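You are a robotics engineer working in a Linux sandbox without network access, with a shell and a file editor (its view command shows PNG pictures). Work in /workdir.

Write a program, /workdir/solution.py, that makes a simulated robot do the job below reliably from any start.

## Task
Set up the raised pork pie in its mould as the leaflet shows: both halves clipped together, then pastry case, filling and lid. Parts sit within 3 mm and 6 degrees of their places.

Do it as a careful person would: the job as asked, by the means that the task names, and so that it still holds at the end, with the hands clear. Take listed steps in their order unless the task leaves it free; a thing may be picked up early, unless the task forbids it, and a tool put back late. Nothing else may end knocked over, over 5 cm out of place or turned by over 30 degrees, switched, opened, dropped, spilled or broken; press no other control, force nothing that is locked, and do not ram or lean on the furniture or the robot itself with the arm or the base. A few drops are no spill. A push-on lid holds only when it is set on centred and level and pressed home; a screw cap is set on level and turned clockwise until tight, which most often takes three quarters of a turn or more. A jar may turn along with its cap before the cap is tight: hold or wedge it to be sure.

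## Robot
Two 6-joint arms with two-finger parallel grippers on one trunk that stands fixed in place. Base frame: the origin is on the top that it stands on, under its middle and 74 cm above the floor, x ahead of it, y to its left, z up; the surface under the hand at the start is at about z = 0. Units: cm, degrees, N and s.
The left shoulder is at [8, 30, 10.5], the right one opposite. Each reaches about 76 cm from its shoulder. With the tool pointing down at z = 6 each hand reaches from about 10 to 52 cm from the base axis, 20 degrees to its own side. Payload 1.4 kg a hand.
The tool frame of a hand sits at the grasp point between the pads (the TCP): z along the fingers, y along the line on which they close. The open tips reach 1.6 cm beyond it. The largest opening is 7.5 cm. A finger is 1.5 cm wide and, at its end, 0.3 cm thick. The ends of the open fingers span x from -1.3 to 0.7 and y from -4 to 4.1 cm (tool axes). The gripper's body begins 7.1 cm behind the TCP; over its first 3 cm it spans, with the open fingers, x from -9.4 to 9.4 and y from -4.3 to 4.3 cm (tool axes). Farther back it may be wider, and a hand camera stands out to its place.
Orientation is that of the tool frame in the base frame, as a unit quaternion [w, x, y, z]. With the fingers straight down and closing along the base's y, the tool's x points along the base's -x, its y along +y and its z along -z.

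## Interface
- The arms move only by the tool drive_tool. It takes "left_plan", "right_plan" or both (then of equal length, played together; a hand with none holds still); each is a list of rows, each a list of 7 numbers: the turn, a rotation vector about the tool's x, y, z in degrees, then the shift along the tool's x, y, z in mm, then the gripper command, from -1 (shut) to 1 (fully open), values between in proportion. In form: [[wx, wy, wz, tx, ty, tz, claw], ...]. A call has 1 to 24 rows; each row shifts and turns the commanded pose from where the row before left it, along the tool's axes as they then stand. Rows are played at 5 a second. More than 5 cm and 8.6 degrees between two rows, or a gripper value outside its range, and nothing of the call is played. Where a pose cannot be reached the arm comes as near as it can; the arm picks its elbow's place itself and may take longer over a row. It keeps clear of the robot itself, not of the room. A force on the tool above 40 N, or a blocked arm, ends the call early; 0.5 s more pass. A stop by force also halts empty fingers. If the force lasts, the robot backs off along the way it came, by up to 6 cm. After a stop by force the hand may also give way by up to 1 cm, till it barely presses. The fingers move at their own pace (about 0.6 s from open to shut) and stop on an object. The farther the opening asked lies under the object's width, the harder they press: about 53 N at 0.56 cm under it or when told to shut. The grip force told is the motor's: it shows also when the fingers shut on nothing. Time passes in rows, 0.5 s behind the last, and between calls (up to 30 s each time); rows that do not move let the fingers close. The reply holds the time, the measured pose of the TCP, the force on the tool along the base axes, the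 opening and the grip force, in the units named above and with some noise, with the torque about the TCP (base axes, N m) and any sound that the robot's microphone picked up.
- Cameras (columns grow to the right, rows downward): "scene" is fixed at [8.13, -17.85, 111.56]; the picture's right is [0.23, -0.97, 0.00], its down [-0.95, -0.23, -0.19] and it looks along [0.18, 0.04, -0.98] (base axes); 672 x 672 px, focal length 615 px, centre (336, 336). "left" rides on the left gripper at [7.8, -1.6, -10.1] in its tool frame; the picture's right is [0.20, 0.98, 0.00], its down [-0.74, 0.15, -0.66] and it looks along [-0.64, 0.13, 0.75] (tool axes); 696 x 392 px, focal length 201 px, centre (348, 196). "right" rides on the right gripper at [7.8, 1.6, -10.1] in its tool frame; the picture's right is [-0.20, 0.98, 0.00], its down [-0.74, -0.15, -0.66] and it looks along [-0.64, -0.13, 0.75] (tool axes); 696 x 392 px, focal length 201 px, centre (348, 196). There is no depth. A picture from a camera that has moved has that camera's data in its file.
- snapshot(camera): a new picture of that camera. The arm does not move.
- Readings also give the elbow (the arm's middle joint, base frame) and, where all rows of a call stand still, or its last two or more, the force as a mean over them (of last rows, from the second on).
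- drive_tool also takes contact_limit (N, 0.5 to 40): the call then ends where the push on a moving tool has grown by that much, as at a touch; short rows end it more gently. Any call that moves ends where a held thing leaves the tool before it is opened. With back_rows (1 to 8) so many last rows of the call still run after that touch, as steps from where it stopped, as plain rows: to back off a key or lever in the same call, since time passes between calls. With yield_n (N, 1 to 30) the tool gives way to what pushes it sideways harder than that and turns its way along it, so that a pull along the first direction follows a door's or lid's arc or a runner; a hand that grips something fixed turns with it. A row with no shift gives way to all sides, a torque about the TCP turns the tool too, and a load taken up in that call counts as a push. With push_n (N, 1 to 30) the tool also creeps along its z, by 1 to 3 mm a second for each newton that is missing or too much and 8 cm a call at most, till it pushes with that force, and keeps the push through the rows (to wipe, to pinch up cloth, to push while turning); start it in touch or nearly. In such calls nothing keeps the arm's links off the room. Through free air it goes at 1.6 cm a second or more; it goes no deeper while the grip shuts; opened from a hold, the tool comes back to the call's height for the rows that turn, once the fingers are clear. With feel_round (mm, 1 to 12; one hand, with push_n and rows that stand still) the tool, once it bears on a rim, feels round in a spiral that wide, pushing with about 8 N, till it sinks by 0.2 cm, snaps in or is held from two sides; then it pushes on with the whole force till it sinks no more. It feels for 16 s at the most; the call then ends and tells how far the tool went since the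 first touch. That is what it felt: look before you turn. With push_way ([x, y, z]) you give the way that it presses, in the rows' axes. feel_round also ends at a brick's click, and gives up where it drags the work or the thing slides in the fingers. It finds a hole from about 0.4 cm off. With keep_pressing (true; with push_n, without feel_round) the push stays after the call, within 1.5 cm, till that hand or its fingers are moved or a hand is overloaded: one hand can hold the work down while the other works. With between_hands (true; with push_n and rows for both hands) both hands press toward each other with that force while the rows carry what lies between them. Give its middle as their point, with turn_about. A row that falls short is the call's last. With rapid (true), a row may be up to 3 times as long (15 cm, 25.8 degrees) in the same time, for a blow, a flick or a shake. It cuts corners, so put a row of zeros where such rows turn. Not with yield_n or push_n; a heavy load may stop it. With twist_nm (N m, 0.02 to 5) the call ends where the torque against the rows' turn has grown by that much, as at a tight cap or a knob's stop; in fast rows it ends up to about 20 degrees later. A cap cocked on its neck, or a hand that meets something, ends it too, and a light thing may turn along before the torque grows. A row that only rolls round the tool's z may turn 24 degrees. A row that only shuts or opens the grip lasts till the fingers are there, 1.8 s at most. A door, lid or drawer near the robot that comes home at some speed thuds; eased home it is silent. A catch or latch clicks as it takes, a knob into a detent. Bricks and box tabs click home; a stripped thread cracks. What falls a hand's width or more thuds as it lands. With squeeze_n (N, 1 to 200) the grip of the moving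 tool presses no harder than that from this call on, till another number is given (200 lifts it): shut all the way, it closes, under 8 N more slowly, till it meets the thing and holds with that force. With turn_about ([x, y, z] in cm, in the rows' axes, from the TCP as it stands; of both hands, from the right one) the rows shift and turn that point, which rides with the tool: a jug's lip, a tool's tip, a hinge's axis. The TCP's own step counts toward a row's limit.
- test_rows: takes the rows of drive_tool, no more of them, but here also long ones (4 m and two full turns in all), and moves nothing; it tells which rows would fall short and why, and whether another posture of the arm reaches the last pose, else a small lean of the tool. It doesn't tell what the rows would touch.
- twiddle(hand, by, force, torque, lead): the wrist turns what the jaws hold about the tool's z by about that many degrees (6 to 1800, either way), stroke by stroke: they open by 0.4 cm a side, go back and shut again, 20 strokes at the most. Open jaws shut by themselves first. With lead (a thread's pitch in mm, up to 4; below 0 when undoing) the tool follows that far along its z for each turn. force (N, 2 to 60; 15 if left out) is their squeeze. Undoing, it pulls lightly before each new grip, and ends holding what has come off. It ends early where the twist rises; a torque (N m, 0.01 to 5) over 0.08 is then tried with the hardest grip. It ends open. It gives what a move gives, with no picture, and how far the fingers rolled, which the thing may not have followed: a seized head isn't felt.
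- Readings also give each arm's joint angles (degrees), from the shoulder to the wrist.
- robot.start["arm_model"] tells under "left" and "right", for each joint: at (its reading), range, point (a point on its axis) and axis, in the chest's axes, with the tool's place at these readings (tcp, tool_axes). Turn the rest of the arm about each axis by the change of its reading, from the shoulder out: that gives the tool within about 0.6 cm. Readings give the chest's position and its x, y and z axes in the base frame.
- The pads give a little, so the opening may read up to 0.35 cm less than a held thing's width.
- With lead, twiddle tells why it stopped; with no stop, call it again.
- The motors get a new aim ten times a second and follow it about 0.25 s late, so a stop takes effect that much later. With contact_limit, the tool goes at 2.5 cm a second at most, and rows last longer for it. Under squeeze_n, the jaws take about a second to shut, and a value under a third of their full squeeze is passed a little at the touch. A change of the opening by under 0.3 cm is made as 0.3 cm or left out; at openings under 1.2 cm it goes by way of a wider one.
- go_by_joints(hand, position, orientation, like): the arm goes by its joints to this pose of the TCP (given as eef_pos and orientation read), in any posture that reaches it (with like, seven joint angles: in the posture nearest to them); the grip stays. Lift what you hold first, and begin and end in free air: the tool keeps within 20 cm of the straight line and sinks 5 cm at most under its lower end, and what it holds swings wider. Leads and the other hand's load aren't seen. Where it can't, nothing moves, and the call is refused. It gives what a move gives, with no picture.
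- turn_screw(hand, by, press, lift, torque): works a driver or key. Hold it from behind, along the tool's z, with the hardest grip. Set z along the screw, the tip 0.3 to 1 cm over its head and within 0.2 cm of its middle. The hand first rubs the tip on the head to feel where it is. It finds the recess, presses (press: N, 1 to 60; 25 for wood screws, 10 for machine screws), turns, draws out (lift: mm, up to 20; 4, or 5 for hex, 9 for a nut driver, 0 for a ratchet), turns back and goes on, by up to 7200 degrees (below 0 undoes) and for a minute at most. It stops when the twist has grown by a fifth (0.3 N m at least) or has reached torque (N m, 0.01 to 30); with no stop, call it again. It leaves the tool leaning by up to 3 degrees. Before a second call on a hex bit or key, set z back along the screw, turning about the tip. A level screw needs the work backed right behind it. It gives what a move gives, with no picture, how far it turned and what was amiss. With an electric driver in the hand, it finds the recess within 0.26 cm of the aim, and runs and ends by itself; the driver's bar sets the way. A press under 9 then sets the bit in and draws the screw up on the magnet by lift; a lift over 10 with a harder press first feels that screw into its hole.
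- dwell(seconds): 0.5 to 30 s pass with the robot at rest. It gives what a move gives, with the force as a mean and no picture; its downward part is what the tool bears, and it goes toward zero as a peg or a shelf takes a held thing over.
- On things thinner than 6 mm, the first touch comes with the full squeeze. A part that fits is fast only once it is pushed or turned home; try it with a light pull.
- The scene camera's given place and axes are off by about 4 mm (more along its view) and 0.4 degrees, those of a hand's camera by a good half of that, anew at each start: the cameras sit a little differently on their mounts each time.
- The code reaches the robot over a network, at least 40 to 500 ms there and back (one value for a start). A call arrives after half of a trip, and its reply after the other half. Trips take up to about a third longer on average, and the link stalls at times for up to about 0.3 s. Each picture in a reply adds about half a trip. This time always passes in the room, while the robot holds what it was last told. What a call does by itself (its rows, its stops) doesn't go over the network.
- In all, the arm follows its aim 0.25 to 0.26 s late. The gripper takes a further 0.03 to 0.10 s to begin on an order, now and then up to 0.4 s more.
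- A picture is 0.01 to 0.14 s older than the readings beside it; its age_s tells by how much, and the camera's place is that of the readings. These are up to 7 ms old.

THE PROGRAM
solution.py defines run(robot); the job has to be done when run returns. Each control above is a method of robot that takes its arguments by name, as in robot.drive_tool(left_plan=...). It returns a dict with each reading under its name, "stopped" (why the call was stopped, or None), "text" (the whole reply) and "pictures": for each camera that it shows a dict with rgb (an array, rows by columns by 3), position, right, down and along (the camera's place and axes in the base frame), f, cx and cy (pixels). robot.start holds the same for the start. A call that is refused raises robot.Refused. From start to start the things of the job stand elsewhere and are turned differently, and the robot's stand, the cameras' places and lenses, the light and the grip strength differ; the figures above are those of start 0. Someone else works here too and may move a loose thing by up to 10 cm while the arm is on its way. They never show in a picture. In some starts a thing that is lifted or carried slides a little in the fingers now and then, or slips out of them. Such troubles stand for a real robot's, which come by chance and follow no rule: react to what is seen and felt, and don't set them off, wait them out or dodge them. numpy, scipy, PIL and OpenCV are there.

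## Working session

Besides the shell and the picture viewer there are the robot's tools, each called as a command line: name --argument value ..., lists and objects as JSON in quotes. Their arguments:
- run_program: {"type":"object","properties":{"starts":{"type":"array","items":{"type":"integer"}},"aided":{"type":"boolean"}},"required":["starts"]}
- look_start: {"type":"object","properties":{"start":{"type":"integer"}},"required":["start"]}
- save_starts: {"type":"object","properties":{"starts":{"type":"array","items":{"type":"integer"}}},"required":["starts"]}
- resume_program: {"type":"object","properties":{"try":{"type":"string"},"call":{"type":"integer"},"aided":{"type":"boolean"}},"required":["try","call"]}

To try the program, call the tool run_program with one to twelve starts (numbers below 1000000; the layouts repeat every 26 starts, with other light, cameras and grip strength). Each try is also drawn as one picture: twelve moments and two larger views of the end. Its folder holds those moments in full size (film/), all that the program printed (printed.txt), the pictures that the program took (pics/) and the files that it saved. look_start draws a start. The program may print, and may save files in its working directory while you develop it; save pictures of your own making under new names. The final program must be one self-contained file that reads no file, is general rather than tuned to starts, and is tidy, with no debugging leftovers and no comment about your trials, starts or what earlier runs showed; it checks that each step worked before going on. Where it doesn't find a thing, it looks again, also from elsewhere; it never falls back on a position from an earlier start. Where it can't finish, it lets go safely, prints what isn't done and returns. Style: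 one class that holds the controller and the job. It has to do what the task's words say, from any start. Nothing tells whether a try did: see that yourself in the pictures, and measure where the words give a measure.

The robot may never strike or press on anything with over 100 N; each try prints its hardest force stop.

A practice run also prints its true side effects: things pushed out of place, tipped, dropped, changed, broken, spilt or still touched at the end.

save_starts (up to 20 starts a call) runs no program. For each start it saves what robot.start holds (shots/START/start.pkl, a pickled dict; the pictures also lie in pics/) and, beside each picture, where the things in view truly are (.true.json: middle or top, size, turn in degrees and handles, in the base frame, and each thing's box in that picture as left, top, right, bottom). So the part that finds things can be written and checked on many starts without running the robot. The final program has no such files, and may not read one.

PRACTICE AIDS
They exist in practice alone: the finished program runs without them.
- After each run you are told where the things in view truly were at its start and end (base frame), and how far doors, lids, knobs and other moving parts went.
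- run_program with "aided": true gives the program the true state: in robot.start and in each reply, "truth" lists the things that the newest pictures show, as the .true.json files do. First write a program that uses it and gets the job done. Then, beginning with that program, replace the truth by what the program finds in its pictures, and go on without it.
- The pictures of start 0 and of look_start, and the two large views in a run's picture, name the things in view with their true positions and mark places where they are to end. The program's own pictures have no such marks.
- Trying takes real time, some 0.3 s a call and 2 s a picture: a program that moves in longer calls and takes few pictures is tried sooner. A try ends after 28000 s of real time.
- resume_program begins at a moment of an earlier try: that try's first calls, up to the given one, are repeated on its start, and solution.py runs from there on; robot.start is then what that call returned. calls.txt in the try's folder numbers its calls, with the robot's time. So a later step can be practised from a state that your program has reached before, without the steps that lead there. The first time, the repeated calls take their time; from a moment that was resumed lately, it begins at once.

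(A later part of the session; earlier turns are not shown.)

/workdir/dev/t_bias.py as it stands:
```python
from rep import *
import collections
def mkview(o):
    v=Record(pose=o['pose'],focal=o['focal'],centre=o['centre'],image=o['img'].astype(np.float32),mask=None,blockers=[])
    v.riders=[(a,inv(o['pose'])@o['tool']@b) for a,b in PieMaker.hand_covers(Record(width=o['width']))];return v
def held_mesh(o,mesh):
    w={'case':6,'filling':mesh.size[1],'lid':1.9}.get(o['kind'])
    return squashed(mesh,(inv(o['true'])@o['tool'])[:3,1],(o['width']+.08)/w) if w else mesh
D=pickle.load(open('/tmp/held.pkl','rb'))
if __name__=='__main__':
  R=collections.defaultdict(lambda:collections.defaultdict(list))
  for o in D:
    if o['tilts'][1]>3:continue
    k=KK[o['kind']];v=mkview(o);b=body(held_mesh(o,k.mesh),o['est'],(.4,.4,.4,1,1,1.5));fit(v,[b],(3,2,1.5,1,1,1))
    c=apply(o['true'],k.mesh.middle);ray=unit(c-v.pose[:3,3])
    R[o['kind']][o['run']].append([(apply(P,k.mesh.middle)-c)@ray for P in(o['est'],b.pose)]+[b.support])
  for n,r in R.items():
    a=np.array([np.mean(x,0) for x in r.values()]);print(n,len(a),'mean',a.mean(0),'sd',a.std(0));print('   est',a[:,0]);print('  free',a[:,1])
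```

```bash
cd /workdir && cat src/d_see.py
```

```text
# ---------------------------------------------------------------- the job

PEGS = [shift(-13, -9.5, BOARD_TOP), shift(13, -9.5, BOARD_TOP)]  # on the board, as the clips stand
PLATE, BOSS, REST = 0.3, 0.4, 0.8  # heights of the base's plate, the boss on it and the lid's rest
LID_REST = shift(20, -0.5, BOARD_TOP + REST)
BOARD_POINTS = np.vstack([surface_points(solid(*pieces), spacing) for spacing, pieces in [
    (0.5, [block(x - 0.4, x + 0.4, -9.8, -9.2, 1.5, 3.5) for x in (-13, 13)]),
    (0.8, [[oval(3.6, 2.2, z, 12) + (20, -0.5, 0) for z in (1.5, 2.3)]]),
    (0.8, [block(-28, 28, y, y + 0.01, 1.49, 1.5) for y in (-14, 14)]),
    (0.8, [block(x, x + 0.01, -14, 14, 1.49, 1.5) for x in (-28, 28)])]])
POLE_POINTS, FOOT_POINTS, LINK_POINTS = (surface_points(cover, 2.0)
                                         for cover in (POLE, FOOT_COVER, LINK_COVER))
PLACES = {HALF.name: shift(z=PLATE), CLIP.name: shift(x=6.15, z=PLATE),  # on the base, or opposite
          CASE.name: shift(z=PLATE + BOSS), FILLING.name: shift(z=PLATE + BOSS + 0.5),
          LID.name: shift(z=PLATE + BOSS + 5.6 - LID.mouth)}
RESTING = (0.6, 0.6, 0.03, 0.4, 0.4, 8)  # spreads of a pose: cm along and degrees about x, y, z
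CLOSE = (0.3, 0.3, 0.04, 1, 1, 4)
LOOSE = (0.3, 0.3, 0.3, 4, 4, 4)
FLAT = (0.3, 0.3, 0.01, 0.05, 0.05, 3)
WIDE = (0.6, 0.6, 0.01, 0.05, 0.05, 5)
SNUG = (0.04, 0.04, 0.01, 0.05, 0.05, 0.5)
FIXED = np.full(6, 1e-3)
SURE, LIKELY = 0.3, 0.37  # ratings from which a thing counts as seen: where expected, and anywhere
NEAR, FAR, EXACT = (3, 2, 1.5, 1, 1, 1), (8, 6, 4, 3, 2, 1.5, 1, 1, 1), (1.5, 1, 1)  # edge searches, px


class Setback(Exception):
    """A step did not work; the job looks again and goes on from what it finds."""


class PieMaker:
    """Drives the two arms and does the job."""

    def __init__(self, robot):
        self.robot = robot
        self.gains = {camera: white_balance(picture['rgb'])
                      for camera, picture in robot.start['pictures'].items()}
        self.hands = [self.new_hand(side) for side in ('right', 'left')]
        self.board = None
        self.tried_grips = []  # on the part that is next
        self.mirages = []  # (kind, place) of what a closer look did not bear out
        self.base = Record(kind=BASE, pose=None, placed=False)
        self.parts = [Record(kind=sort, pose=None, placed=False, tries=0, stood=None, fell=None)
                      for sort in (HALF, HALF, CLIP, CLIP, CASE, FILLING, LID)]

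    def new_hand(self, side):
        """An arm's state. True joints = read + offset; read joints settle at aim + sag."""
        start = self.robot.start
        hand = Record(side=side, arm=arm_geometry(start, side), offset=np.zeros(6), sag=np.zeros(6),
                      usual_sag=np.zeros(6), opening=7.5, part=None, sunk=False, bumped=False, mounts=[],
                      last_look=np.full(6, np.inf))
        self.take_readings(hand, start)
        hand.aim = hand.read.copy()
        camera = view_of(start['pictures'][side], self.gains[side])
        hand.mount = hand.given_mount = inv(hand.pose) @ camera.pose
        return hand

    def other(self, hand):
        return self.hands[hand is self.hands[0]]

    def take_readings(self, hand, reply):
        pose = frame(reply[hand.side + '_eef_pos'])
        pose[:3, :3] = Rotation.from_quat(np.roll(reply[hand.side + '_orientation'], -1)).as_matrix()
        hand.read = joints_for(hand.arm, pose)
        hand.pose = tool_at(hand.arm, hand.read + hand.offset)
        hand.width = reply[hand.side + '_gripper_width']
        hand.force = np.array(reply[hand.side + '_force'])

    # ------------------------------------------------------------ seeing

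    def snapshot(self, camera):
        return view_of(self.robot.snapshot(camera=camera)['pictures'][camera], self.gains[camera])

    def ground(self, points):
        """Height of the table, the board, the lid's rest or the base under each point."""
        heights = BOARD_TOP * (np.abs(apply(inv(self.board), points)[..., :2]) < (28, 14)).all(-1)
        heights += REST * (norm(apply(inv(self.board @ LID_REST), points)[..., :2] / (3.6, 2.2)) < 1)
        if self.base.pose is not None:
            on_base = apply(inv(self.base.pose), points)[..., :2]
            heights += PLATE * (np.abs(on_base) < (8, 4.5)).all(-1)
            heights += BOSS * (norm(on_base / (4.3, 2.9)) < 1)
        return heights

    def standing(self, leave_out=()):
        """The parts that are known and not in a hand."""
        return [part for part in [self.base] + self.parts if part.pose is not None
                and not any(part is other for other in [*leave_out, *(h.part for h in self.hands)])]

    def robot_covers(self, looking=None):
        """Rough shapes of the arms and the camera's pole, for what they hide."""
        covers = [(POLE, np.eye(4))]
        for hand in self.hands:
            covers += self.arm_covers(hand, hand.read + hand.offset)[:2 if hand is looking else None]
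        return covers

    def arm_covers(self, hand, joints):
        upper, fore, _, tool = links_at(hand.arm, joints)
        return ([(FOOT_COVER, frame(hand.arm.foot)), (LINK_COVER, upper), (LINK_COVER, fore)]
                + [(mesh, tool @ at) for mesh, at in self.hand_covers(hand)])

    @staticmethod
    def hand_covers(hand):
        return [(HAND_COVER, np.eye(4))] + [(cover, shift(y=side * (hand.width / 2 - 0.05)))
                                            for side, cover in FINGER_COVERS.items()]

    def focus(self, view, parts):
        """Lets all but these parts count as hiding what is behind them."""
        view.blockers = view.covers + [(part.kind.mesh, part.pose) for part in self.standing(parts)]
        view.mask = None

    def find_board(self, view):
        """The red board's pose from a picture, or None."""
        red = cv2.morphologyEx((is_red(view.image) > 0.9).astype(np.uint8), cv2.MORPH_OPEN,
                               np.ones((7, 7)))
        count, labels, stats, _ = cv2.connectedComponentsWithStats(red)
        if count < 2:
            return None
        areas = stats[1:, cv2.CC_STAT_AREA]
        rows, columns = np.nonzero(np.isin(labels, 1 + np.flatnonzero(areas > 0.06 * areas.max())))
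        rays = np.c_[(np.c_[columns, rows] - view.centre) / view.focal, np.ones(len(rows))]
        rays = rays @ view.pose[:3, :3].T
        points = view.pose[:3, 3] + rays * (BOARD_TOP - view.pose[2, 3]) / rays[:, 2:]
        centre, size, angle = cv2.minAreaRect(points[:, :2].astype(np.float32))
        angle = (angle + 90 * (size[0] < size[1])) % 180 - 180
        guesses = [frame((*centre, 0), (0, 0, angle + turn)) @ shift(x=x, y=y) for turn in (0, -4, 4)
                   for x in (0, max(size) / 2 - 28, 28 - max(size) / 2)
                   for y in (0, min(size) / 2 - 14, 14 - min(size) / 2)]
        bodies = [body(BOARD_ROUGH, guess, (3, 3, 1, 0.3, 0.3, 5)) for guess in guesses]
        for one in bodies:
            fit(view, [one], (8, 6, 4, 3, 2, 1.5))
        best = max(bodies, key=lambda one: one.support)
        return levelled(best.pose, 0) if best.support > 0.25 else None

    def register(self, view, unsure):
        """Corrects the camera's pose by the board; gives the board's fit."""
        self.focus(view, [self.base] if self.base.pose is not None else [])
        reaches = np.maximum(2.5, unsure * np.array([16, 12, 9, 6, 4, 3]))
        fit(view, [body(BOARD_ROUGH, self.board, FIXED)], reaches, view.camera)
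        board = body(BOARD, self.board, FIXED)
        fit(view, [board], (2, 1.5, 1), view.camera)
        return board

    def pin_down(self, view):
        """The board's long edges leave the camera free along them; the mould pins it down."""
        marks = [self.base] + [part for part in self.parts if part.placed]
        self.focus(view, marks)
        found, tries = view.pose, []
        for along in np.arange(-3, 3.1, 0.6):
            view.pose = view.camera.pose = frame(along * self.board[:3, 0]) @ found
            bodies = [body(part.kind.mesh, part.pose, SNUG) for part in marks]
            bodies.append(body(BOARD, self.board, FIXED))
            fit(view, bodies, (4, 2.5, 1.5, 1), view.camera)
            merit = sum((one.agreement - 0.25).sum() for one in bodies)
            tries.append((merit - 3 * apart(found, view.pose)[0] ** 2, view.pose))
        view.pose = view.camera.pose = max(tries, key=lambda entry: entry[0])[1]

    def follow(self, view, parts, doubt, searches):
        """Fits parts along with the board and the camera, by the best of some edge searches."""
        self.focus(view, parts)
        start, tries = view.pose, []
        for reaches in searches:
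            view.pose = view.camera.pose = start
            bodies = [body(part.kind.mesh, part.pose, doubt) for part in parts]
            bodies.append(body(BOARD, self.board, FIXED))
            fit(view, bodies, reaches, view.camera)
            tries.append((sum(one.support for one in bodies), view.pose, bodies))
        _, view.pose, bodies = max(tries, key=lambda entry: entry[0])
        view.camera.pose = view.pose
        for part, found in zip(parts, bodies):
            part.support, part.shown = found.support, found.shown
            if found.support > 0.25 and found.shown > 0.12:
                self.relocate(part, found.pose)

    def relocate(self, part, pose):
        """Notes a new pose of a thing. What is in place goes with the base."""
        if part is self.base and part.pose is not None:
            for other in self.parts:
                if other.placed:
                    other.pose = pose @ inv(part.pose) @ other.pose
        part.pose = pose

    def scene_view(self, anew=False):
        view = self.snapshot('scene')
        view.blockers = view.covers = self.robot_covers()
        if anew:
            board = self.find_board(view)
            if board is None:
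                raise Setback('the board is not in sight')
            self.board = board
        view.camera = body(BOARD, view.pose, (0.7, 0.7, 0.7, 0.5, 0.5, 0.5), view.pose)
        self.register(view, 0.4)
        return view

    def at_rest(self, sort, pose):
        """Where a thing that is let down at this pose comes to rest."""
        if sort is BASE:
            return levelled(pose, BOARD_TOP)
        for turn in range(5):
            if is_flat(pose):
                pose = laid_flat(pose, apply(pose, sort.centre))
            points = apply(pose, sort.points)
            ground = self.ground(points)
            lifts = ground - points[:, 2]
            pose = shift(z=lifts.max()) @ pose
            if turn == 4 or (is_flat(pose) and np.ptp(ground) == 0):
                break
            centre = apply(pose, sort.centre)
            planes = ConvexHull(np.c_[points[:, :2] - centre[:2], lifts][lifts > lifts.max() - 2],
                                qhull_options='QJ').equations
            planes = planes[planes[:, 2] > 0.8]
            normal = planes[np.argmin(-planes[:, 3] / planes[:, 2]), :3] if len(planes) else UP
            if normal[2] > 0.9999:
                break
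            pose = swung(pose, centre, UP, normal)
        return pose @ sort.flips[-1] if pose[2, 2] < -0.5 else pose

    def resting_fit(self, view, sort, guesses):
        """The best fit of a resting thing near one of the guesses, also tipped over the edge."""
        poses = []
        for guess in guesses:
            centre = apply(guess, sort.centre)
            flat = laid_flat(guess, centre)
            place = apply(inv(self.board), centre)[:2]
            outward = self.board[:3, :2] @ (np.sign(place) * (np.abs(place) > (26.5, 12.5)))
            for start in (flat, guess, frame(outward) @ flat, frame(-outward) @ flat):
                pose = self.at_rest(sort, start)
                if all(np.dot(apart(pose, other), (2, 0.25)) > 1 for other in poses):
                    poses.append(pose)
        fits = sorted((rated_fit(view, sort, pose, RESTING, 0.7) for pose in poses),
                      key=lambda found: -found.rating)
        poses = [self.at_rest(sort, found.pose) for found in fits[:3]]
        return max((rated_fit(view, sort, pose, FLAT if is_flat(pose) else CLOSE, 0.35)
                    for pose in poses), key=lambda found: found.rating)

    def search(self, view, part, centre, radius):
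        """Looks for a part all round a point; gives its best fit, or None."""
        spots = apply(self.board, [(3.625 * x, 3.75 * y, 0) for x in range(-14, 15)
                                   for y in range(-8, 5)])
        spots = spots[(spots[:, 0] > 8) & (np.abs(spots - centre)[:, :2] < radius + 2).all(1)]
        spots[:, 2] = self.ground(spots)
        self.focus(view, [part])
        spots = spots[in_sight(view, spots + (0, 0, 3), view.covers)]
        if not len(spots):
            return None
        view.mask, best = unexplained(view, view.blockers, self.board), None
        for spacing in (3.6, 1.2):
            guesses = likely_poses(view, part.kind, spots, spacing, self.at_rest,
                                   8 if radius > 8 else 4)
            guesses = [pose for pose in guesses if not self.is_mirage(part.kind, pose)]
            if not guesses:
                break
            found = self.resting_fit(view, part.kind, guesses)
            best = found if not best or found.rating > best.rating else best
            if best.rating > 0.55:
                break
            spots = np.vstack([apply(pose, part.kind.centre) + square_grid(1.2, 1.2)
                               for pose in guesses[:3 if radius > 8 else 1]])
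            spots[:, 2] = self.ground(spots)
        return best

    def is_mirage(self, sort, pose):
        return any(other is sort and norm(apply(pose, sort.centre) - place) < 2.5
                   for other, place in self.mirages)

    def first_guess(self, part):
        """Where the board has a place for a part, else None."""
        if part.kind is CLIP:
            return self.board @ PEGS[part is self.parts[3]]
        if part.kind is LID:
            return self.board @ LID_REST
        return self.board @ shift(z=BOARD_TOP) if part.kind is BASE else None

    def take_stock(self, view):
        """Checks everything in a picture, and searches for what is missing."""
        loose = [part for part in [self.base] + self.parts[::-1] if not part.placed]
        for part in loose:
            guess = part.pose if part.pose is not None else self.first_guess(part)
            if guess is None:
                continue
            self.focus(view, [part])
            found = rated_fit(view, part.kind, guess, RESTING, 0.4)
            if found.rating >= SURE:
                if part.pose is None or apart(part.pose, found.pose)[0] > 0.8:
                    self.relocate(part, found.pose)
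            elif found.shown > 0.7:
                part.pose = None
        for part in loose:
            if part.pose is None:
                found = self.search(view, part, self.board[:3, 3], 44)
                if found and found.rating >= LIKELY:
                    part.pose = found.pose
        for part in self.parts:
            if part.placed and part.kind is not FILLING:
                self.check_stay(view, part)

    def check_stay(self, view, part):
        """Takes a placed part to be loose again if it shows better somewhere else."""
        self.focus(view, [part])
        here = rated_fit(view, part.kind, part.pose, FLAT, 0.2)
        stray = self.search(view, part, part.pose[:3, 3], 14) if here.support < 0.55 else None
        if (stray and stray.rating > max(0.4, 1.2 * here.support)
                and norm(apply(stray.pose - part.pose, part.kind.centre)) > 1):
            print(f'The {part.kind.name} has left its place.')
            part.pose, part.placed = stray.pose, False

    def look(self, hand, *stages):
        """Takes a picture from a hand, and updates the hand and what it holds.

        Each stage, given as (parts, doubt, searches), then updates the poses of those parts.
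        """
        view = self.snapshot(hand.side)
        view.pose = hand.pose @ hand.mount
        view.covers = self.robot_covers(looking=hand)
        if hand.part is None and hand.width > 5 and len(hand.mounts) < 5:
            self.calibrate_mount(hand, view)
        view.riders = [(mesh, inv(hand.mount) @ at) for mesh, at in self.hand_covers(hand)]
        if hand.part:
            self.check_hold(hand, view)
            view.riders.append((hand.mesh, inv(hand.mount) @ hand.hold))
        unsure = 0.25 + 0.75 * ramp(np.abs(hand.read - hand.last_look).max(), 3, 40)
        view.camera = body(BOARD, view.pose, unsure * np.array([1, 1, 1, 3.5, 3.5, 3.5]),
                           hand.pose @ shift(z=-13))
        if self.register(view, unsure).support > SURE:
            hand.last_look = hand.read
        if unsure > 0.5 and self.base.pose is not None and norm((hand.pose - self.base.pose)[:2, 3]) < 11:
            self.pin_down(view)
        for parts, doubt, searches in stages:
            if parts:
                self.follow(view, parts, doubt, searches)
        self.locate(hand, view.pose @ inv(hand.mount))
        return view

    @staticmethod
    def locate(hand, pose):
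        """Notes where the tool truly is."""
        hand.pose, hand.offset = pose, joints_for(hand.arm, pose) - hand.read

    def watch_mould(self, hand, anew=False):
        """Looks from a hand at the base, and at the halves and the case if they are on it."""
        self.look(hand, ([self.base], WIDE, [NEAR, FAR]) if anew else ([self.base], FLAT, [NEAR]),
                  (self.placed(HALF) + self.placed(CASE), SNUG, [EXACT]))

    @staticmethod
    def on_its_own(part):
        """The stage of a look that follows one loose part."""
        return [part], FLAT if is_flat(part.pose) else CLOSE, [NEAR, FAR]

    def calibrate_mount(self, hand, view):
        """Finds where the camera sits on the hand from the outlines of the open fingers."""
        view.pose = hand.given_mount
        fingers = [body(FINGERS[side], shift(y=side * hand.width / 2), FIXED)
                   for side in (1, -1)]
        view.blockers = [(HAND_COVER, shift(z=1.9))]
        fit(view, fingers, (4, 3, 2, 1.5, 1, 1),
            body(BOARD, view.pose, (0.15, 0.1, 0.3, 0.1, 0.1, 0.1), view.pose))
        if min(finger.support for finger in fingers) > 0.4:
            hand.mounts.append(view.pose[:3, 3])
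            hand.mount = hand.given_mount.copy()
            hand.mount[:3, 3] = np.median(hand.mounts, axis=0)
        view.pose = hand.pose @ hand.mount

    def check_hold(self, hand, view):
        """Measures how the part sits in the fingers, where it may have twisted or slid down."""
        sort, pads = hand.part.kind, hand.pose @ shift(x=-0.5, z=0.8)
        view.blockers = [(part.kind.mesh, part.pose) for part in self.standing()]

        def attempt(origin, drop=0.0, swing=0.0, twist=(0, 0, 0)):
            slide = frame(-drop * self.way_out(hand.pose)) @ pads @ spin(y=swing) @ inv(pads)
            held = body(hand.mesh, slide @ origin.guess, sort.play, pads,
                        start=pads @ spin(*twist) @ inv(pads) @ slide @ origin.pose)
            fit(view, [held], (2.5, 1.5, 1, 1))
            held.slip = origin.slip + abs(drop) + abs(swing) / 4
            strain = rotvec(inv(pads) @ held.pose @ inv(held.guess) @ pads) / sort.play[3:]
            telling = 0.15 + ramp(np.abs(held.rates[:, 2]), 1, 6)
            held.merit = (telling @ (held.agreement - 0.2) * (0.93 if held.slip else 1)
                          - 0.8 * held.slip - 0.3 * strain @ strain)
            return held

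        def best(origin, changes):
            return max([origin] + [attempt(origin, **change) for change in changes],
                       key=lambda held: held.merit)

        drops = [dict(drop=drop) for drop in (-0.3, 0.25, -0.6, 0.5, 0.75, 1, 1.25, 1.5, 1.8)]
        twists = [dict(twist=sign * turn) for turn in np.diag(sort.play[3:]) for sign in (1.3, -1.3)]
        held = attempt(Record(guess=hand.pose @ hand.grasp, pose=hand.pose @ hand.hold, slip=0))
        held = best(held, twists if hand.sunk else twists + drops)
        if (hand.bumped or held.slip) and sort is not FILLING:
            held = best(held, [dict(swing=swing, drop=drop) for swing in (-12, -8, -4, 4, 8, 12)
                               for drop in (0, -0.3)])
        held = best(held, twists if hand.sunk else twists + drops[:2])
        hand.support = held.support
        if held.support > 0.2:
            hand.hold, hand.grasp = inv(hand.pose) @ held.pose, inv(hand.pose) @ held.guess

    def inspect(self, hand, part):
        """Finds a part in a close picture, also if it has been moved."""
        view = self.look(hand)
        self.focus(view, [part])
        found = self.resting_fit(view, part.kind, [part.pose])
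        for radius, enough in ((0, 0.6), (3, 0.5), (12, 0.4)):
            if found.rating < enough:
                other = (self.search(view, part, part.pose[:3, 3], radius) if radius else
                         rated_fit(view, part.kind, part.pose, LOOSE, 0.6))
                if other and other.rating > 1.15 * found.rating:
                    found = other
        if found.rating < SURE:
            self.give_up_on(part, 'is not where it was')
        self.relocate(part, found.pose)
        self.follow(view, *self.on_its_own(part))
        self.locate(hand, view.pose @ inv(hand.mount))
        return found

    def give_up_on(self, part, reason):
        """Drops what was taken for a part, so that the next search looks elsewhere first."""
        self.mirages.append((part.kind, apply(part.pose, part.kind.centre)))
        part.pose = None
        raise Setback(f'the {part.kind.name} {reason}')
```

```bash
cd /workdir && cat src/e_move.py src/f_plan.py
```

```text
    # ------------------------------------------------------------ moving

    def play(self, hand, aims, **options):
        """Drives a hand through joint aims, a row for each."""
        aims, claw = np.clip(aims, JOINT_LOW + 1, JOINT_HIGH - 1), hand.opening / 3.75 - 1
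        poses = [tool_at(hand.arm, aim) for aim in [hand.aim, *aims]]
        steps = [inv(before) @ after for before, after in zip(poses, poses[1:])]
        rows = [[*rotvec(step).tolist(), *(10 * step[:3, 3]).tolist(), claw] for step in steps]
        for first in range(0, len(rows), 24):
            try:
                reply = self.robot.drive_tool(**{hand.side + '_plan': rows[first:first + 24]},
                                              **options)
            except self.robot.Refused as refusal:
                raise Setback(f'a move was refused: {refusal}') from None
            hand.aim = aims[min(first + 24, len(aims)) - 1]
            for each in self.hands:
                self.take_readings(each, reply)
            if reply['stopped']:
                hand.aim = hand.read - hand.sag
                raise Setback(f'a move was stopped: {reply["stopped"]}')

    def arrive(self, hand, aims, target, way, free):
        """Plays aims that bring joints to a target; in free air, notes how far off they stop."""
        steps, last = [], hand.aim
        for aim in aims + [aims[-1], aims[-1], aims[-1] - 0.5 * way * FRICTION]:
            distance, angle = apart(tool_at(hand.arm, last), tool_at(hand.arm, aim))
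            steps += list(np.linspace(last, aim, 2 + int(max(distance / 4.4, angle / 7.6)))[1:])
            last = aim
        self.play(hand, steps)
        if free:
            sag = hand.sag + 0.7 * (np.abs(way) > 0.95) * (hand.read - target)
            hand.sag = np.clip(sag, hand.usual_sag - 0.7, hand.usual_sag + 0.7)

    def glide(self, hand, *goals, pace=2.5, free=True):
        """Moves the tool through poses at about `pace` cm a row, leading each joint's friction."""
        aims, start = [], hand.pose
        for goal in goals:
            turn = joints_for(hand.arm, goal) - joints_for(hand.arm, start)
            distance, angle = apart(start, goal)
            shares = eased(max(distance, max(angle, *np.abs(turn)) / 1.9), pace,
                           1.15 if pace < 1.5 else 1.6)
            way = np.tanh(turn / 0.4)
            for pose in poses_between(hand.arm, start, goal, shares):
                target = joints_for(hand.arm, pose) - hand.offset
                aims.append(target - hand.sag + way * FRICTION)
            start = goal
        self.arrive(hand, aims, target, way, free)

    @staticmethod
    def key_points(hand, pose):
        """Where it matters with the tool at this pose: the held part's foot, or the fingertips."""
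        if not hand.part:
            return apply(pose, [(1.5, 0, 1), (-2.5, 0, 1), (0, 2, 1), (0, -2, 1), (0, 0, -5)])
        long, wide, _ = hand.part.kind.mesh.size / 2
        points = [(long, 0, 0), (-long, 0, 0), (0, wide, 0), (0, -wide, 0), (0, 0, 6)]
        return apply(pose @ hand.hold, hand.part.kind.mesh.middle * (1, 1, 0) + points)

    def misses(self, hand, pose, goal, tolerance):
        """Errors of the key points, in tolerances; these are given as (level, height)."""
        errors = self.key_points(hand, goal) - self.key_points(hand, pose)
        return errors * np.outer((1, 1, 1, 1, 0.3), 1 / np.array(tolerance)[[0, 0, 1]])

    def joint_effects(self, hand, pose, tolerance=(1, 1)):
        """What a degree of each joint does to the key points, in tolerances."""
        joints = joints_for(hand.arm, pose)
        return 10 * np.stack([self.misses(hand, pose, tool_at(hand.arm, joints + 0.1 * one), tolerance)
                              for one in np.eye(6)], axis=-1)

    def best_turn(self, hand, goal, tolerance, choices):
        """The turn of the first choice of joints that comes close to the goal, else of the last."""
        misses = self.misses(hand, hand.pose, goal, tolerance).ravel()
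        effects = self.joint_effects(hand, hand.pose, tolerance).reshape(-1, 6)
        for joints in map(list, choices):
            turn = np.zeros(6)
            turn[joints] = np.linalg.lstsq(effects[:, joints], misses, rcond=None)[0]
            if norm((misses - effects @ turn).reshape(-1, 3)).max() < 0.6:
                break
        return turn

    def nudge(self, hand, turn, away=UP, free=True):
        """Turns some joints a little. Each comes in from the side that lies `away` from harm."""
        clearing = away @ self.joint_effects(hand, hand.pose)[:4].mean(0)
        way = np.where(clearing > 0.03, -1, 1) * (np.abs(turn) > 0.08)
        back = np.minimum(turn * way, 0) - RUN_UP - FRICTION
        start = np.where((way != 0) & (turn * way < RUN_UP), hand.read + way * back - hand.sag, hand.aim)
        end = np.where(way != 0, hand.read + turn + way * FRICTION - hand.sag, hand.aim)
        aims = [*np.linspace(hand.aim, start, 3)[1:],
                *np.linspace(start, end, 3 + int(np.abs(end - start).max() / 0.6))]
        self.arrive(hand, aims, hand.read + turn, way, free)

    def settle(self, hand, goal, tolerance, away=UP):
        """Brings the tool to a near pose by the readings, with as few joints as will do."""
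        choices = sorted((joints for size in range(1, 7)
                          for joints in itertools.combinations(range(6), size)),
                         key=lambda joints: sum((3, 2, 2.5, 1, 1, 0.5)[i] for i in joints))
        for _ in range(3):
            if norm(self.misses(hand, hand.pose, goal, tolerance)).max() < 1:
                return
            self.nudge(hand, self.best_turn(hand, goal, tolerance, choices), away)

    def short_of(self, hand, goal, step, joints):
        """The pose from which these joints alone shift the key points by `step` to the goal."""
        turn = np.zeros(6)
        effects = self.joint_effects(hand, goal)[:4].mean(0)
        turn[joints] = np.linalg.lstsq(effects[:, joints], step, rcond=0.1)[0]
        return tool_at(hand.arm, joints_for(hand.arm, goal) - turn)

    def dip(self, hand, depth):
        """Lowers the tool by the shoulder alone, which keeps it from straying sideways."""
        turn = self.best_turn(hand, shift(z=-depth) @ hand.pose, (1, 0.02), [SHOULDER])
        self.nudge(hand, turn, free=False)

    def set_fingers(self, hand, opening, rows=2, **options):
        hand.opening = min(opening, 7.5)
        self.play(hand, [hand.aim] * rows, **options)

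    # ------------------------------------------------------------ keeping clear

    def obstacles(self, hand, leave_out=()):
        """Points on everything that this hand has to keep clear of."""
        clouds = [apply(part.pose, part.kind.points) for part in self.standing(leave_out)]
        clouds += [apply(self.board, BOARD_POINTS), POLE_POINTS]
        other = self.other(hand)
        *links, tool = links_at(other.arm, other.read + other.offset)
        clouds += [apply(link, LINK_POINTS) for link in links[:2]] + [other.arm.foot + FOOT_POINTS]
        clouds.append(apply(tool @ shift(x=-1, z=-26), LINK_POINTS * (1.8, 1, 1)))
        return np.vstack(clouds)

    def clearance(self, hand, tool, opening, obstacles):
        """The least gap between the hand and the obstacles, the top and the leaflet behind."""
        low, high = hand_boxes(opening)
        corners = apply(tool, np.vstack([np.where(pick, low, high)
                                         for pick in itertools.product((0, 1), repeat=3)]))
        along, behind, height = apply(inv(self.board), corners).T
        to_leaflet = (17.2 + 0.36 * height - behind)[np.abs(along) < 28].min(initial=3)
        elbow = links_at(hand.arm, joints_for(hand.arm, tool))[1][:3, 3]
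        return min(box_gap(low, high, apply(inv(tool), obstacles)), to_leaflet,
                   (height - self.ground(corners)).min(), norm(elbow[:2]) - 9,
                   -1 if meets_itself(hand.arm, tool) else 3)

    def load_clearance(self, mesh, pose, obstacles):
        """The least gap between a carried part and the obstacles or the top."""
        corners = apply(pose, mesh.corners)
        low, high = mesh.corners.min(0, keepdims=True), mesh.corners.max(0, keepdims=True)
        return min(box_gap(low, high, apply(inv(pose), obstacles)),
                   (corners[:, 2] - self.ground(corners)).min())

    def travel(self, hand, goal):
        """Goes to a pose over the lowest way that is clear."""
        obstacles, arm = self.obstacles(hand), hand.arm

        def raised(pose, height, radius=None):
            pose = shift(z=max(0, height - pose[2, 3])) @ pose
            away = unit((pose[:3, 3] - arm.foot)[:2])
            if radius:
                pose[:2, 3] = arm.foot[:2] + radius * away
            for _ in range(8):
                if meets_itself(arm, pose):
                    pose[:2, 3] += away
            return within_reach(arm, pose)

        def is_clear(pose):
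            return (slack(arm, pose) >= 0
                    and self.clearance(hand, pose, max(hand.width, hand.opening), obstacles) > 1.2
                    and (not hand.part or self.load_clearance(
                        hand.part.kind.mesh, pose @ hand.hold, obstacles) > 1.2))

        lowest = min(hand.pose[2, 3], goal[2, 3]) if hand.part else 12.5
        for height, radius in itertools.product(np.arange(lowest, 26, 1.5), (None, 27)):
            way = [raised(hand.pose, height), raised(goal, height)]
            if radius:
                way[1:1] = raised(hand.pose, height, radius), raised(goal, height, radius)
            if all(is_clear(pose) for start, end in zip(way, way[1:]) for pose in poses_between(
                    arm, start, end, np.linspace(0, 1, 3 + int(np.dot(apart(start, end), (0.5, 0.12)))))):
                way = [hand.pose, *way, goal]
                stops = [end for start, end in zip(way, way[1:]) if sum(apart(start, end)) > 0.1]
                if stops:
                    self.sweep(hand, stops)
                return
        raise Setback('there is no clear way')

    def sweep(self, hand, stops):
        """Makes a long move, over which the tool tends to stay as far from its reading as it was."""
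        def error():
            return (hand.pose - tool_at(hand.arm, hand.read))[:3, 3]

        before = error()
        self.glide(hand, *stops, pace=2 if hand.part else 3.5)
        self.locate(hand, frame((before - error()) * (0.5, 0.5, 0.8)) @ hand.pose)
        hand.usual_sag = hand.sag

    @staticmethod
    def beside_foot(hand, bearing):
        """A pose high over the top, swung outward from straight ahead by the bearing."""
        turn = (0, 0, bearing * np.sign(hand.arm.foot[1]))
        return frame(hand.arm.foot, turn) @ shift(x=27, z=6) @ POINTING_DOWN

    def choose_berth(self, hand, view):
        """Finds where a parked arm hides least of the top from the scene camera."""
        spots = apply(self.board, [(x, y, 2) for x in range(-36, 37, 3) for y in range(-21, 22, 3)])

        def merit(bearing):
            covers = self.arm_covers(hand, joints_for(hand.arm, self.beside_foot(hand, bearing)))
            return in_sight(view, spots, covers).sum() - 0.01 * bearing

        hand.berth = self.beside_foot(hand, max((100, 115, 130), key=merit))

    def park(self, hand):
        if apart(hand.pose, hand.berth)[0] > 5:
            self.travel(hand, hand.berth)

    # ------------------------------------------------------------ planning

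    def placed(self, sort):
        return [part for part in self.parts if part.kind is sort and part.placed]

    def middle_of(self, poses):
        """The mean place and heading of things that lie in line with the base, at its foot."""
        poses = [inv(self.base.pose) @ pose for pose in poses]
        turn = np.mean([(heading(pose) + 90) % 180 - 90 for pose in poses])
        return self.base.pose @ frame(np.mean(poses, axis=0)[:3, 3] * (1, 1, 0), (0, 0, turn))

    def seats(self, part):
        """The poses at which a part goes in, given how the parts before it stand."""
        sort = part.kind
        guides = self.placed(HALF) if sort in (CLIP, CASE) else [self.base] + (
            self.placed(HALF) * 2 if sort is HALF else self.placed(CASE))
        middle = self.middle_of([guide.pose for guide in guides])
        seats = [middle @ spin(z=turn) @ PLACES[sort.name] for turn in (0, 180)]
        return [seat for seat in seats
                if all(apart(seat, other.pose)[1] > 90 for other in self.placed(sort))]

    def place_near(self, sort, pose):
        """The leaflet's place for a thing that is near it."""
        return min((self.base.pose @ spin(z=turn) @ PLACES[sort.name] for turn in (0, 180)),
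                   key=lambda place: apart(place, pose)[1])

    def misfit(self, part):
        """How far a part's middle is from its place, and how far it is turned."""
        middle = frame(part.kind.mesh.middle)
        return apart(self.place_near(part.kind, part.pose) @ middle, part.pose @ middle)

    @staticmethod
    def strain(hand, poses, margin):
        """A cost for working near the joints' limits; infinite within the margin of one."""
        least = math.inf
        for pose in poses:
            least = min(least, slack(hand.arm, pose))
            if least < margin:
                return math.inf
        return 25 / (least + 1)

    def seat_strain(self, hand, sort, hold, seat, margin=5):
        heights = (sort.mouth + 0.8, sort.drop)
        return self.strain(hand, (shift(z=up) @ seat @ inv(hold) for up in heights), margin)

    @staticmethod
    def way_out(tool):
        """The steepest way up along the faces of the fingers."""
        return unit(UP - tool[2, 1] * tool[:3, 1])

    def backed_off(self, tool, distance):
        return frame(distance * self.way_out(tool)) @ tool

    @staticmethod
    def drawn_back(tool):
        """A tool that lies on its side, drawn level off what it has held."""
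        return frame(-4 * unit(tool[:3, 2] * (1, 1, 0))) @ tool

    def takes(self, pose, grips, margin=5, rolls=(0, -7, 7, -14, 14)):
        """The reachable ways to take hold of a part at this pose, the best first."""
        takes = []
        for hand, grip in itertools.product(self.hands, grips):
            for roll in rolls:
                on_part = grip.pose @ frame((0, 0, 1), (roll, 0, 0)) @ shift(z=-1)
                tool = pose @ on_part
                cost = self.strain(hand, (tool, self.backed_off(tool, 2.5)), margin)
                if cost < math.inf:
                    cost += grip.cost + (roll / 3) ** 2 + sum(grip is one for one in self.tried_grips)
                    takes.append(Record(hand=hand, grip=grip, on_part=on_part, cost=cost))
                    break
        return sorted(takes, key=lambda take: take.cost)

    def has_room(self, hand, tool, opening, obstacles, gap=0.3):
        return all(self.clearance(hand, self.backed_off(tool, up), opening, obstacles) > gap
                   for up in (0, 2.5))

    def ways_to_seat(self, part, pose, margin=5, **choice):
        """The takes from which the part can go straight to a seat, the best first."""
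        sort, seats, ways = part.kind, self.seats(part), []
        for take in self.takes(pose, sort.grips, margin, **choice):
            for seat in seats:
                hold = inv(take.grip.pose)
                cost = take.cost + self.seat_strain(take.hand, sort, hold, seat, margin)
                if cost < math.inf:
                    ways.append(Record(**{**vars(take), 'cost': cost, 'seat': seat}))
        return sorted(ways, key=lambda way: way.cost)

    def free_spots(self, part, obstacles):
        """Places on the board where the part can stand for a while, the roomiest first."""
        spots = apply(self.board, [(x, y, BOARD_TOP) for x in range(-24, 25, 3)
                                   for y in range(-12, 13, 3)])
        upright = obstacles[(obstacles[:, 2] > BOARD_TOP + 0.2) & (obstacles[:, 2] < 12), :2]
        room = np.array([norm(upright - spot[:2]).min() for spot in spots])
        return [spots[i] for i in np.argsort(-room) if room[i] > part.kind.mesh.size[1] / 2 + 1.5]

    def stopovers(self, part, hand, grip, hold):
        """Poses to stand a held part at, each with the pose to let it go at."""
        sort, obstacles = part.kind, self.obstacles(hand, [part])
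        upright = obstacles[obstacles[:, 2] > BOARD_TOP + 0.2]
        low, high = sort.mesh.corners.min(0, keepdims=True), sort.mesh.corners.max(0, keepdims=True)
        by_its_ends = abs(hold[1, 2]) > 0.8
        lean = -math.copysign(sort.topple, hold[2, 1]) if by_its_ends else 0
        extra, gap = (0.7, 0.1) if by_its_ends else (2, 0.4)
        for spot, yaw in itertools.product(self.free_spots(part, obstacles), range(0, 360, 20)):
            rest = frame(spot, (0, 0, yaw)) @ frame(sort.mesh.middle * (-1, -1, 0))
            release = rest @ spin(x=lean)
            release[2, 3] += spot[2] + 0.2 * by_its_ends - apply(release, sort.mesh.corners)[:, 2].min()
            tool = release @ inv(hold)
            leaving = shift(z=2) @ (self.drawn_back(tool) if by_its_ends else tool)
            if (self.strain(hand, (tool, shift(z=2) @ tool), 7) < math.inf
                    and slack(hand.arm, leaving) > 2
                    and self.on_level_ground(sort, rest, 0.8 if sort is HALF else 1.8)
                    and box_gap(low, high, apply(inv(rest), upright)) > 1.5
                    and self.has_room(hand, tool, grip.width + extra, obstacles, gap)):
                yield rest, release

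    def on_level_ground(self, sort, pose, margin):
        spokes = sort.mesh.corners - sort.mesh.middle
        points = sort.mesh.corners + margin * unit(spokes * (1, 1, 0))
        return np.ptp(self.ground(apply(pose, points))) == 0

    def is_roomy(self, take, pose, obstacles):
        return self.has_room(take.hand, pose @ take.on_part, take.grip.opening,
                             obstacles[take.hand.side])

    def straight_way(self, part, pose, obstacles, **choice):
        """The best take from which a part at this pose can go straight to a seat, or None."""
        sort = part.kind
        for way in self.ways_to_seat(part, pose, **choice):
            tool = shift(z=sort.drop) @ way.seat @ way.grip.pose
            if self.is_roomy(way, pose, obstacles) and self.clearance(
                    way.hand, tool, way.grip.width + 0.8, obstacles[way.hand.side]) > 0.05:
                return way
        return None

    def good_stopover(self, part, hand, grip, hold):
        """A pose to let the held part go at, from which it can be taken to its seat; or None."""
        obstacles = {each.side: self.obstacles(each, [part]) for each in self.hands}
        for rest, release in self.stopovers(part, hand, grip, hold):
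            if self.straight_way(part, rest, obstacles, margin=8, rolls=(0,)):
                return release
        return None

    def tell_ends_apart(self, part):
        """Takes a lying part to have fallen away from where it stood, or else off the board."""
        centre = apply(part.pose, part.kind.centre)
        if part.fell is None and part.stood is not None:
            part.fell = unit(centre - part.stood)
        elif part.fell is None:
            place = apply(inv(self.board), centre)[:2]
            axis = np.argmax(np.abs(place) - (28, 14))
            part.fell = self.board[:3, axis] * np.sign(place[axis])
        poses = [part.pose @ twin @ flip for twin in part.kind.twins for flip in part.kind.flips]
        part.pose = max(poses, key=lambda pose: pose[:3, 2] @ part.fell + 2 * pose[2, 1])
        part.fell = part.pose[:3, 2]

    def stands_plainly(self, part):
        """Whether it is sure how a part stands. The filling's outline tells little of its tilt."""
        return part.kind is not FILLING or (is_flat(part.pose)
                                            and self.on_level_ground(FILLING, part.pose, 0.8))

    def choose_take(self, part):
        """How to take a part: for its seat if that can be, else for a stopover; or None."""
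        sort = part.kind
        obstacles = {hand.side: self.obstacles(hand, [part]) for hand in self.hands}
        if tilt(part.pose) > 55:
            self.tell_ends_apart(part)
            grips = sort.lying_grips
        else:
            way = self.stands_plainly(part) and self.straight_way(part, part.pose, obstacles)
            if way:
                return way
            grips = sort.grips + sort.spare_grips
        for take in self.takes(part.pose, grips):
            if self.is_roomy(take, part.pose, obstacles) and self.good_stopover(
                    part, take.hand, take.grip, inv(take.grip.pose)) is not None:
                take.seat = None
                return take
        return None

    def lookout(self, part, take):
        """The hand to look at a part with, and its pose: over the take, if there is one."""
        if take:
            hand, pose = take.hand, self.backed_off(part.pose @ take.on_part, 6)
        else:
            centre = apply(part.pose, part.kind.centre)
            hand = min(self.hands, key=lambda hand: norm(centre - hand.arm.foot))
            x, y, _ = centre - hand.arm.foot
            pose = (frame(hand.arm.foot, (0, 0, math.degrees(math.atan2(y, x))))
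                    @ shift(x=np.clip(math.hypot(x, y), 20, 52), z=2) @ POINTING_DOWN)
        return hand, within_reach(hand.arm, pose)
```

```bash
cd /workdir && cat src/g_job.py; cat dev/t_clip.py
```

```text
    # ------------------------------------------------------------ handling

    def pick(self, part):
        """Takes a part and lifts it, and gives the take; or finds it in its place after all."""
        take = self.choose_take(part)
        for _ in range(4):
            hand, hover = self.lookout(part, take)
            self.park(self.other(hand))
            hand.opening = 7.5
            self.travel(hand, hover)
            self.inspect(hand, part)
            if self.misfit(part)[0] < 1 and self.is_seated(hand, part):
                return None
            take = self.choose_take(part)
            if not take:
                self.give_up_on(part, 'cannot be reached')
            gap, angle = apart(hover, self.lookout(part, take)[1])
            if take.hand is hand and gap < 3.5 and angle < 35:
                break
        else:
            raise Setback(f'the {part.kind.name} keeps moving')
        hand.opening = take.grip.opening
        self.tried_grips.append(take.grip)
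        for height in (3, 0):
            goal = within_reach(hand.arm, self.backed_off(part.pose @ take.on_part, height), 0)
            self.glide(hand, goal, pace=1.2)
            before = part.pose
            self.look(hand, self.on_its_own(part))
            if part.support < SURE or apart(before, part.pose)[0] > 1:
                raise Setback(f'the {part.kind.name} is not where it was')
        self.settle(hand, part.pose @ take.on_part, (0.2, 0.2))
        self.look(hand, self.on_its_own(part))
        self.close_on(hand, part, take.grip)
        self.glide(hand, within_reach(hand.arm, self.backed_off(hand.pose, 3), 0), pace=0.8)
        self.look(hand)
        return take

    def close_on(self, hand, part, grip):
        """Shuts the fingers, which centre the part between them, and checks their width."""
        sort = part.kind
        off = inv(hand.pose) @ part.pose @ grip.pose
        self.set_fingers(hand, 0, rows=8, squeeze_n=sort.squeeze)
        if not 0.75 * grip.width < hand.width < grip.width + 0.45:
            raise Setback(f'the fingers missed the {sort.name}')
        hand.part, hand.grip, hand.support, hand.held_width = part, grip, 0, hand.width
        ratio = (hand.width + 0.08) / grip.width if sort.squeeze < 10 else 1
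        hand.mesh = squashed(sort.mesh, grip.pose[:3, 1], ratio)
        hand.sunk = hand.bumped = False
        hand.hold = hand.grasp = (frame(off[:3, 3] * (1, 0, 1), rotvec(off) * (0, 1, 0))
                                  @ inv(grip.pose))

    def let_go(self, hand, extra=1.2):
        """Opens the fingers a little round the part; higher up, if a rim is in their way."""
        part = hand.part
        part.pose = hand.pose @ hand.hold
        part.stood, part.fell = apply(part.pose, part.kind.mesh.middle * (1, 1, 0)), None
        hand.part, opening = None, min(max(hand.width, hand.grip.width) + extra, 7.5)
        self.set_fingers(hand, opening, rows=3)
        for _ in range(3):
            if hand.width < opening - 0.35:
                self.set_fingers(hand, hand.width - 0.4, rows=3)
                self.dip(hand, -0.6)
                self.set_fingers(hand, opening, rows=3)

    def line_up(self, hand, goal, tolerance, away=UP, moves=6):
        """Steers the tool to the pose that `goal` gives, looking after each move."""
        for _ in range(moves):
            if norm(self.misses(hand, hand.pose, goal(), tolerance)).max() < 1:
                return
            if norm(self.misses(hand, hand.pose, goal(), (0.5, 0.5))).max() > 1:
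                self.glide(hand, goal(), pace=0.8)
            else:
                self.settle(hand, goal(), tolerance, away)
            self.watch_mould(hand)
        if norm(self.misses(hand, hand.pose, goal(), tolerance)).max() > 4:
            raise Setback(f'the {hand.part.kind.name} cannot be lined up')

    def height_over(self, hand, goal):
        """How far the held part's foot is above where it would be with the tool at the goal."""
        return (self.key_points(hand, hand.pose) - self.key_points(hand, goal))[:4, 2].mean()

    def put_aside(self, hand):
        """Stands the held part on the board, to be taken in another way, or else puts it back."""
        part = hand.part
        release = self.good_stopover(part, hand, hand.grip, hand.hold)
        if release is None:
            release = part.pose
        self.travel(hand, within_reach(hand.arm, shift(z=2.5) @ release @ inv(hand.hold)))
        self.look(hand)
        self.glide(hand, within_reach(hand.arm, shift(z=0.7) @ release @ inv(hand.hold), 0), pace=0.6)
        self.look(hand)
        points = apply(hand.pose @ hand.hold, part.kind.points)
        by_its_ends = abs(hand.pose[2, 1]) > 0.6
        gap = 0.15 if by_its_ends else 0.3 if part.kind is FILLING else -0.05
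        self.dip(hand, (points[:, 2] - self.ground(points)).min() - gap)
        if by_its_ends:
            self.let_go(hand, 0.7)
            self.glide(hand, within_reach(hand.arm, self.drawn_back(hand.pose), 0), pace=0.4)
        else:
            self.let_go(hand)
        part.pose = self.at_rest(part.kind, levelled(part.pose, 0) if tilt(part.pose) < 45 else part.pose)
        self.glide(hand, within_reach(hand.arm, shift(z=3.5) @ hand.pose), pace=1)

    def slide_in(self, hand, tool):
        """Feels for the plate beside a half's place, then swings the half in by the wrist."""
        outward = (tool() @ hand.hold)[:3, 1]
        self.line_up(hand, lambda: self.short_of(hand, tool(z=0.6), -0.7 * outward, WRIST),
                     (0.25, 0.15), outward + UP)
        self.dip(hand, self.height_over(hand, tool()) + 0.25)
        floor = self.height_over(hand, tool())
        self.dip(hand, -0.2)
        for press in (0.05, 0.15, 0.25):
            goal = tool(y=-press - 0.1 * len(self.placed(HALF)), z=floor + 0.2)
            self.nudge(hand, self.best_turn(hand, goal, (0.1, 0.5), [WRIST]), outward, free=False)
            self.watch_mould(hand)
            flanges = apply(inv(tool() @ hand.hold) @ hand.pose @ hand.hold, [(6, 0, 0), (-6, 0, 0)])
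            if flanges[:, 1].max() < 0.13 and abs(flanges[:, 0].mean()) < 0.2:
                break
        self.dip(hand, max(0.1, self.height_over(hand, tool(z=floor)) + 0.05))

    def lower_in(self, hand, tool):
        """Finds the mouth of the held part's place with a short dip, then takes it down."""
        sort = hand.part.kind
        out, probe = 0.25 * (sort is CLIP), sort.mouth - 0.6
        for x, y in ((0, 0), (0, 0), (0.12, 0), (-0.12, 0), (0, 0.1), (0, -0.1)):
            self.line_up(hand, lambda: self.short_of(hand, tool(out + x, y, sort.mouth), -0.6 * UP,
                                                     SHOULDER), (sort.leeway, 0.2))
            self.dip(hand, self.height_over(hand, tool(z=probe)))
            hand.bumped = True
            self.watch_mould(hand)
            if self.height_over(hand, tool(z=probe)) < 0.3:
                break
            self.dip(hand, -0.7)
            self.watch_mould(hand)
        else:
            raise Setback(f'the {sort.name} does not go in')
        hand.sunk = True
        for height in np.linspace(probe, sort.drop, 1 + round((probe - sort.drop) / 1.8))[1:]:
            self.glide(hand, tool(out, 0, height), pace=0.4, free=False)
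            self.watch_mould(hand)
            if self.height_over(hand, tool(z=height)) > 0.5:
                raise Setback(f'the {sort.name} sticks on its way down')

    def push_home(self, hand):
        """Brings a clip that is on its flanges to its place, and the flanges with it."""
        def goal(z):
            return self.place_near(CLIP, hand.pose @ hand.hold) @ shift(-0.08, 0, z) @ inv(hand.hold)

        self.line_up(hand, lambda: goal(0.2), (0.12, 0.2), moves=3)
        self.dip(hand, self.height_over(hand, goal(-0.05)))

    def seat(self, hand, planned):
        """Puts the held part in its place."""
        part, sort = hand.part, hand.part.kind

        def seat():
            return min(self.seats(part), key=lambda seat: apart(seat, planned)[1])

        def tool(x=0.0, y=0.0, z=0.0):
            return seat() @ shift(x, y, z) @ inv(hand.hold)

        def above():
            return within_reach(hand.arm, tool(y=1.1, z=6.4) if sort is HALF else tool(z=sort.mouth + 1.5))

        self.travel(hand, above())
        self.watch_mould(hand, anew=True)
        if self.base.support < SURE:
            self.inspect(hand, self.base)
            self.travel(hand, above())
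            self.watch_mould(hand, anew=True)
        self.line_up(hand, above, (0.4, 0.5) if sort is HALF else (1, 1))
        if sort is HALF:
            self.slide_in(hand, tool)
        else:
            self.lower_in(hand, tool)
        if sort is CLIP:
            self.push_home(hand)
        elif sort in (CASE, FILLING):
            self.line_up(hand, lambda: tool(z=sort.drop), (0.12, 0.2), moves=3)
        self.let_go(hand)
        part.pose = levelled(part.pose, seat()[2, 3])
        self.glide(hand, within_reach(hand.arm, self.backed_off(hand.pose, 4), 0), pace=1)
        if not self.is_seated(hand, part):
            raise Setback('the {} is {:.1f} cm and {:.0f} degrees off its place'.format(
                sort.name, *self.misfit(part)))

    def is_seated(self, hand, part):
        """Looks at a part that has been let go near its place; counts it as placed if it is."""
        sort = part.kind
        view = self.look(hand, ([self.base], FLAT, [NEAR]))
        self.focus(view, [part])
        place = self.place_near(sort, part.pose)
        starts = [levelled(part.pose, place[2, 3]), place]
        starts += [place @ shift(x, y) for x, y in ((0.3, 0), (-0.3, 0), (0, 0.3), (0, -0.3))]
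        down = max((rated_fit(view, sort, start, FLAT, 0.2) for start in starts),
                   key=lambda found: found.support)
        perched = max((rated_fit(view, sort, shift(z=up) @ down.pose, LOOSE, 0.4)
                       for up in (0.7, 1.5, 2.5)), key=lambda found: found.support)
        found = perched if perched.support > max(1.3 * down.support, SURE) else down
        part.pose, part.support = found.pose, found.support
        if found.support < 0.2:
            raise Setback(f'the {sort.name} has not stayed in its place')
        gap, angle = self.misfit(part)
        can_be_bettered = sort in (HALF, CLIP, LID) and part.tries < 5
        if gap < (0.25 if can_be_bettered else 0.5) and angle < (4.5 if can_be_bettered else 14):
            part.placed, self.tried_grips = True, []
        return part.placed

    # ------------------------------------------------------------ the steps

    def get_bearings(self):
        """Finds the board roughly, to move the arms clear of it, and then again in full view."""
        view = self.scene_view(anew=True)
        for hand in self.hands:
            self.choose_berth(hand, view)
            self.park(hand)
        self.scene_view(anew=True)

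    def survey(self):
        for hand in self.hands:
            self.park(hand)
        self.take_stock(self.scene_view())

    def hunt(self, part):
        """Looks for a missing part with the arms elsewhere: from above, and from the hands."""
        for hand, bearing in itertools.product(self.hands, (50, 0, -50)):
            self.park(self.other(hand))
            self.travel(hand, within_reach(hand.arm, shift(z=4) @ self.beside_foot(hand, bearing)))
            self.take_stock(self.scene_view())
            if part.pose is None:
                found = self.search(self.look(hand), part, hand.pose[:3, 3], 25)
                part.pose = found.pose if found and found.rating >= 0.4 else None
            if part.pose is not None:
                return
        self.mirages.clear()
        raise Setback(f'the {part.kind.name} is not in sight')

    def to_do(self):
        return [part for part in self.parts if not part.placed]

    def step(self):
        """Takes the next part to its place, or to where it can be taken there from."""
        for hand in self.hands:
            if hand.part:
                self.put_aside(hand)
        self.survey()
        if not self.to_do():
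            return
        part = self.to_do()[0]
        for each in (self.base, part):
            if each.pose is None:
                self.hunt(each)
        take = self.pick(part)
        if take and take.seat is not None:
            self.seat(take.hand, take.seat)

    def back_off(self):
        """Lifts the hands clear after a setback."""
        for hand in self.hands:
            if hand.part and hand.width < hand.held_width - 0.15:
                hand.part.pose, hand.part = None, None
            if not hand.part and hand.opening == 0:
                self.set_fingers(hand, hand.width + 1.2)
            if hand.pose[2, 3] < 14:
                way = UP if abs(hand.pose[2, 1]) > 0.6 else self.way_out(hand.pose)
                lifted = frame((6 if hand.part else 4) * way) @ hand.pose
                self.glide(hand, within_reach(hand.arm, lifted, 0), pace=0.8)
            hand.sunk = False

    def clear_away(self):
        """Leaves the hands empty and out of the way."""
        for hand in self.hands:
            if hand.part:
                self.put_aside(hand)
        self.survey()

    def attempt(self, action):
        """Does something; after a setback, backs off and gives False."""
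        try:
            action()
            return True
        except Setback as setback:
            print(f'Setback: {setback}.')
            if action != self.back_off:
                self.attempt(self.back_off)
            return False

    def run(self):
        any(self.attempt(self.get_bearings) for _ in range(3))
        while self.board is not None and self.to_do() and self.to_do()[0].tries < 10:
            self.to_do()[0].tries += 1
            self.attempt(self.step)
        if self.board is not None:
            any(self.attempt(self.clear_away) for _ in range(3))
        left = ', '.join(part.kind.name for part in self.to_do())
        print(f'Not in place: {left}.' if left else 'The pie is set up.')


def run(robot):
    PieMaker(robot).run()
from rep import *
from t_bias import mkview
def slot(view,pose):
    end=np.sign(apply(inv(pose),view.pose[:3,3])[0])
    pts=np.array([[(.8*end,y,z) for z in np.linspace(2.5,4.8,8)] for y in(0,-.45,.45)])
    c=sample(view.image,pixels_of(view,apply(inv(view.pose)@pose,pts))).sum(-1).mean(1)
    return -end*ramp(1-c[0]/c[1:].min(),.08,.3)
def cap(view,pose):
    pts=np.array([oblong(-.65,.65,-.45,.45,5.6),oblong(-.95,.95,-.75,.75,5.6)])
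    c=sample(view.image,pixels_of(view,apply(inv(view.pose)@pose,pts)))
    return (ramp(c[0,:,1]/(c[0,:,0]+1),.55,.75)*is_brass(c[0])).mean()
for o in pickle.load(open('/tmp/clip.pkl','rb')):
    v=mkview(o);P=max((rated_fit(v,CLIP,o['true']@shift(x,y),RESTING,.5) for x in(-1,0,1) for y in(-1,0,1)),key=lambda f:f.rating);P=levelled(P.pose,1.5);P[:3,:3]=o['true'][:3,:3]
    R=[rated_fit(v,CLIP,P@spin(z=a),(.3,.3,.01,.05,.05,10),.3) for a in range(10,360,20)];out=[]
    for w,u in((.15,0),(.15,.2)):
        sc=[(f.support+w*slot(v,f.pose)+u*cap(v,f.pose),heading(inv(P)@f.pose)) for f in R]
        out.append('%.2f'%(max(s for s,a in sc if abs(a)<12)-max(s for s,a in sc if abs(a)>20)))
    print(o['run'][1:3]+o['run'][9:],o['call'],*out,end=' | ')
```

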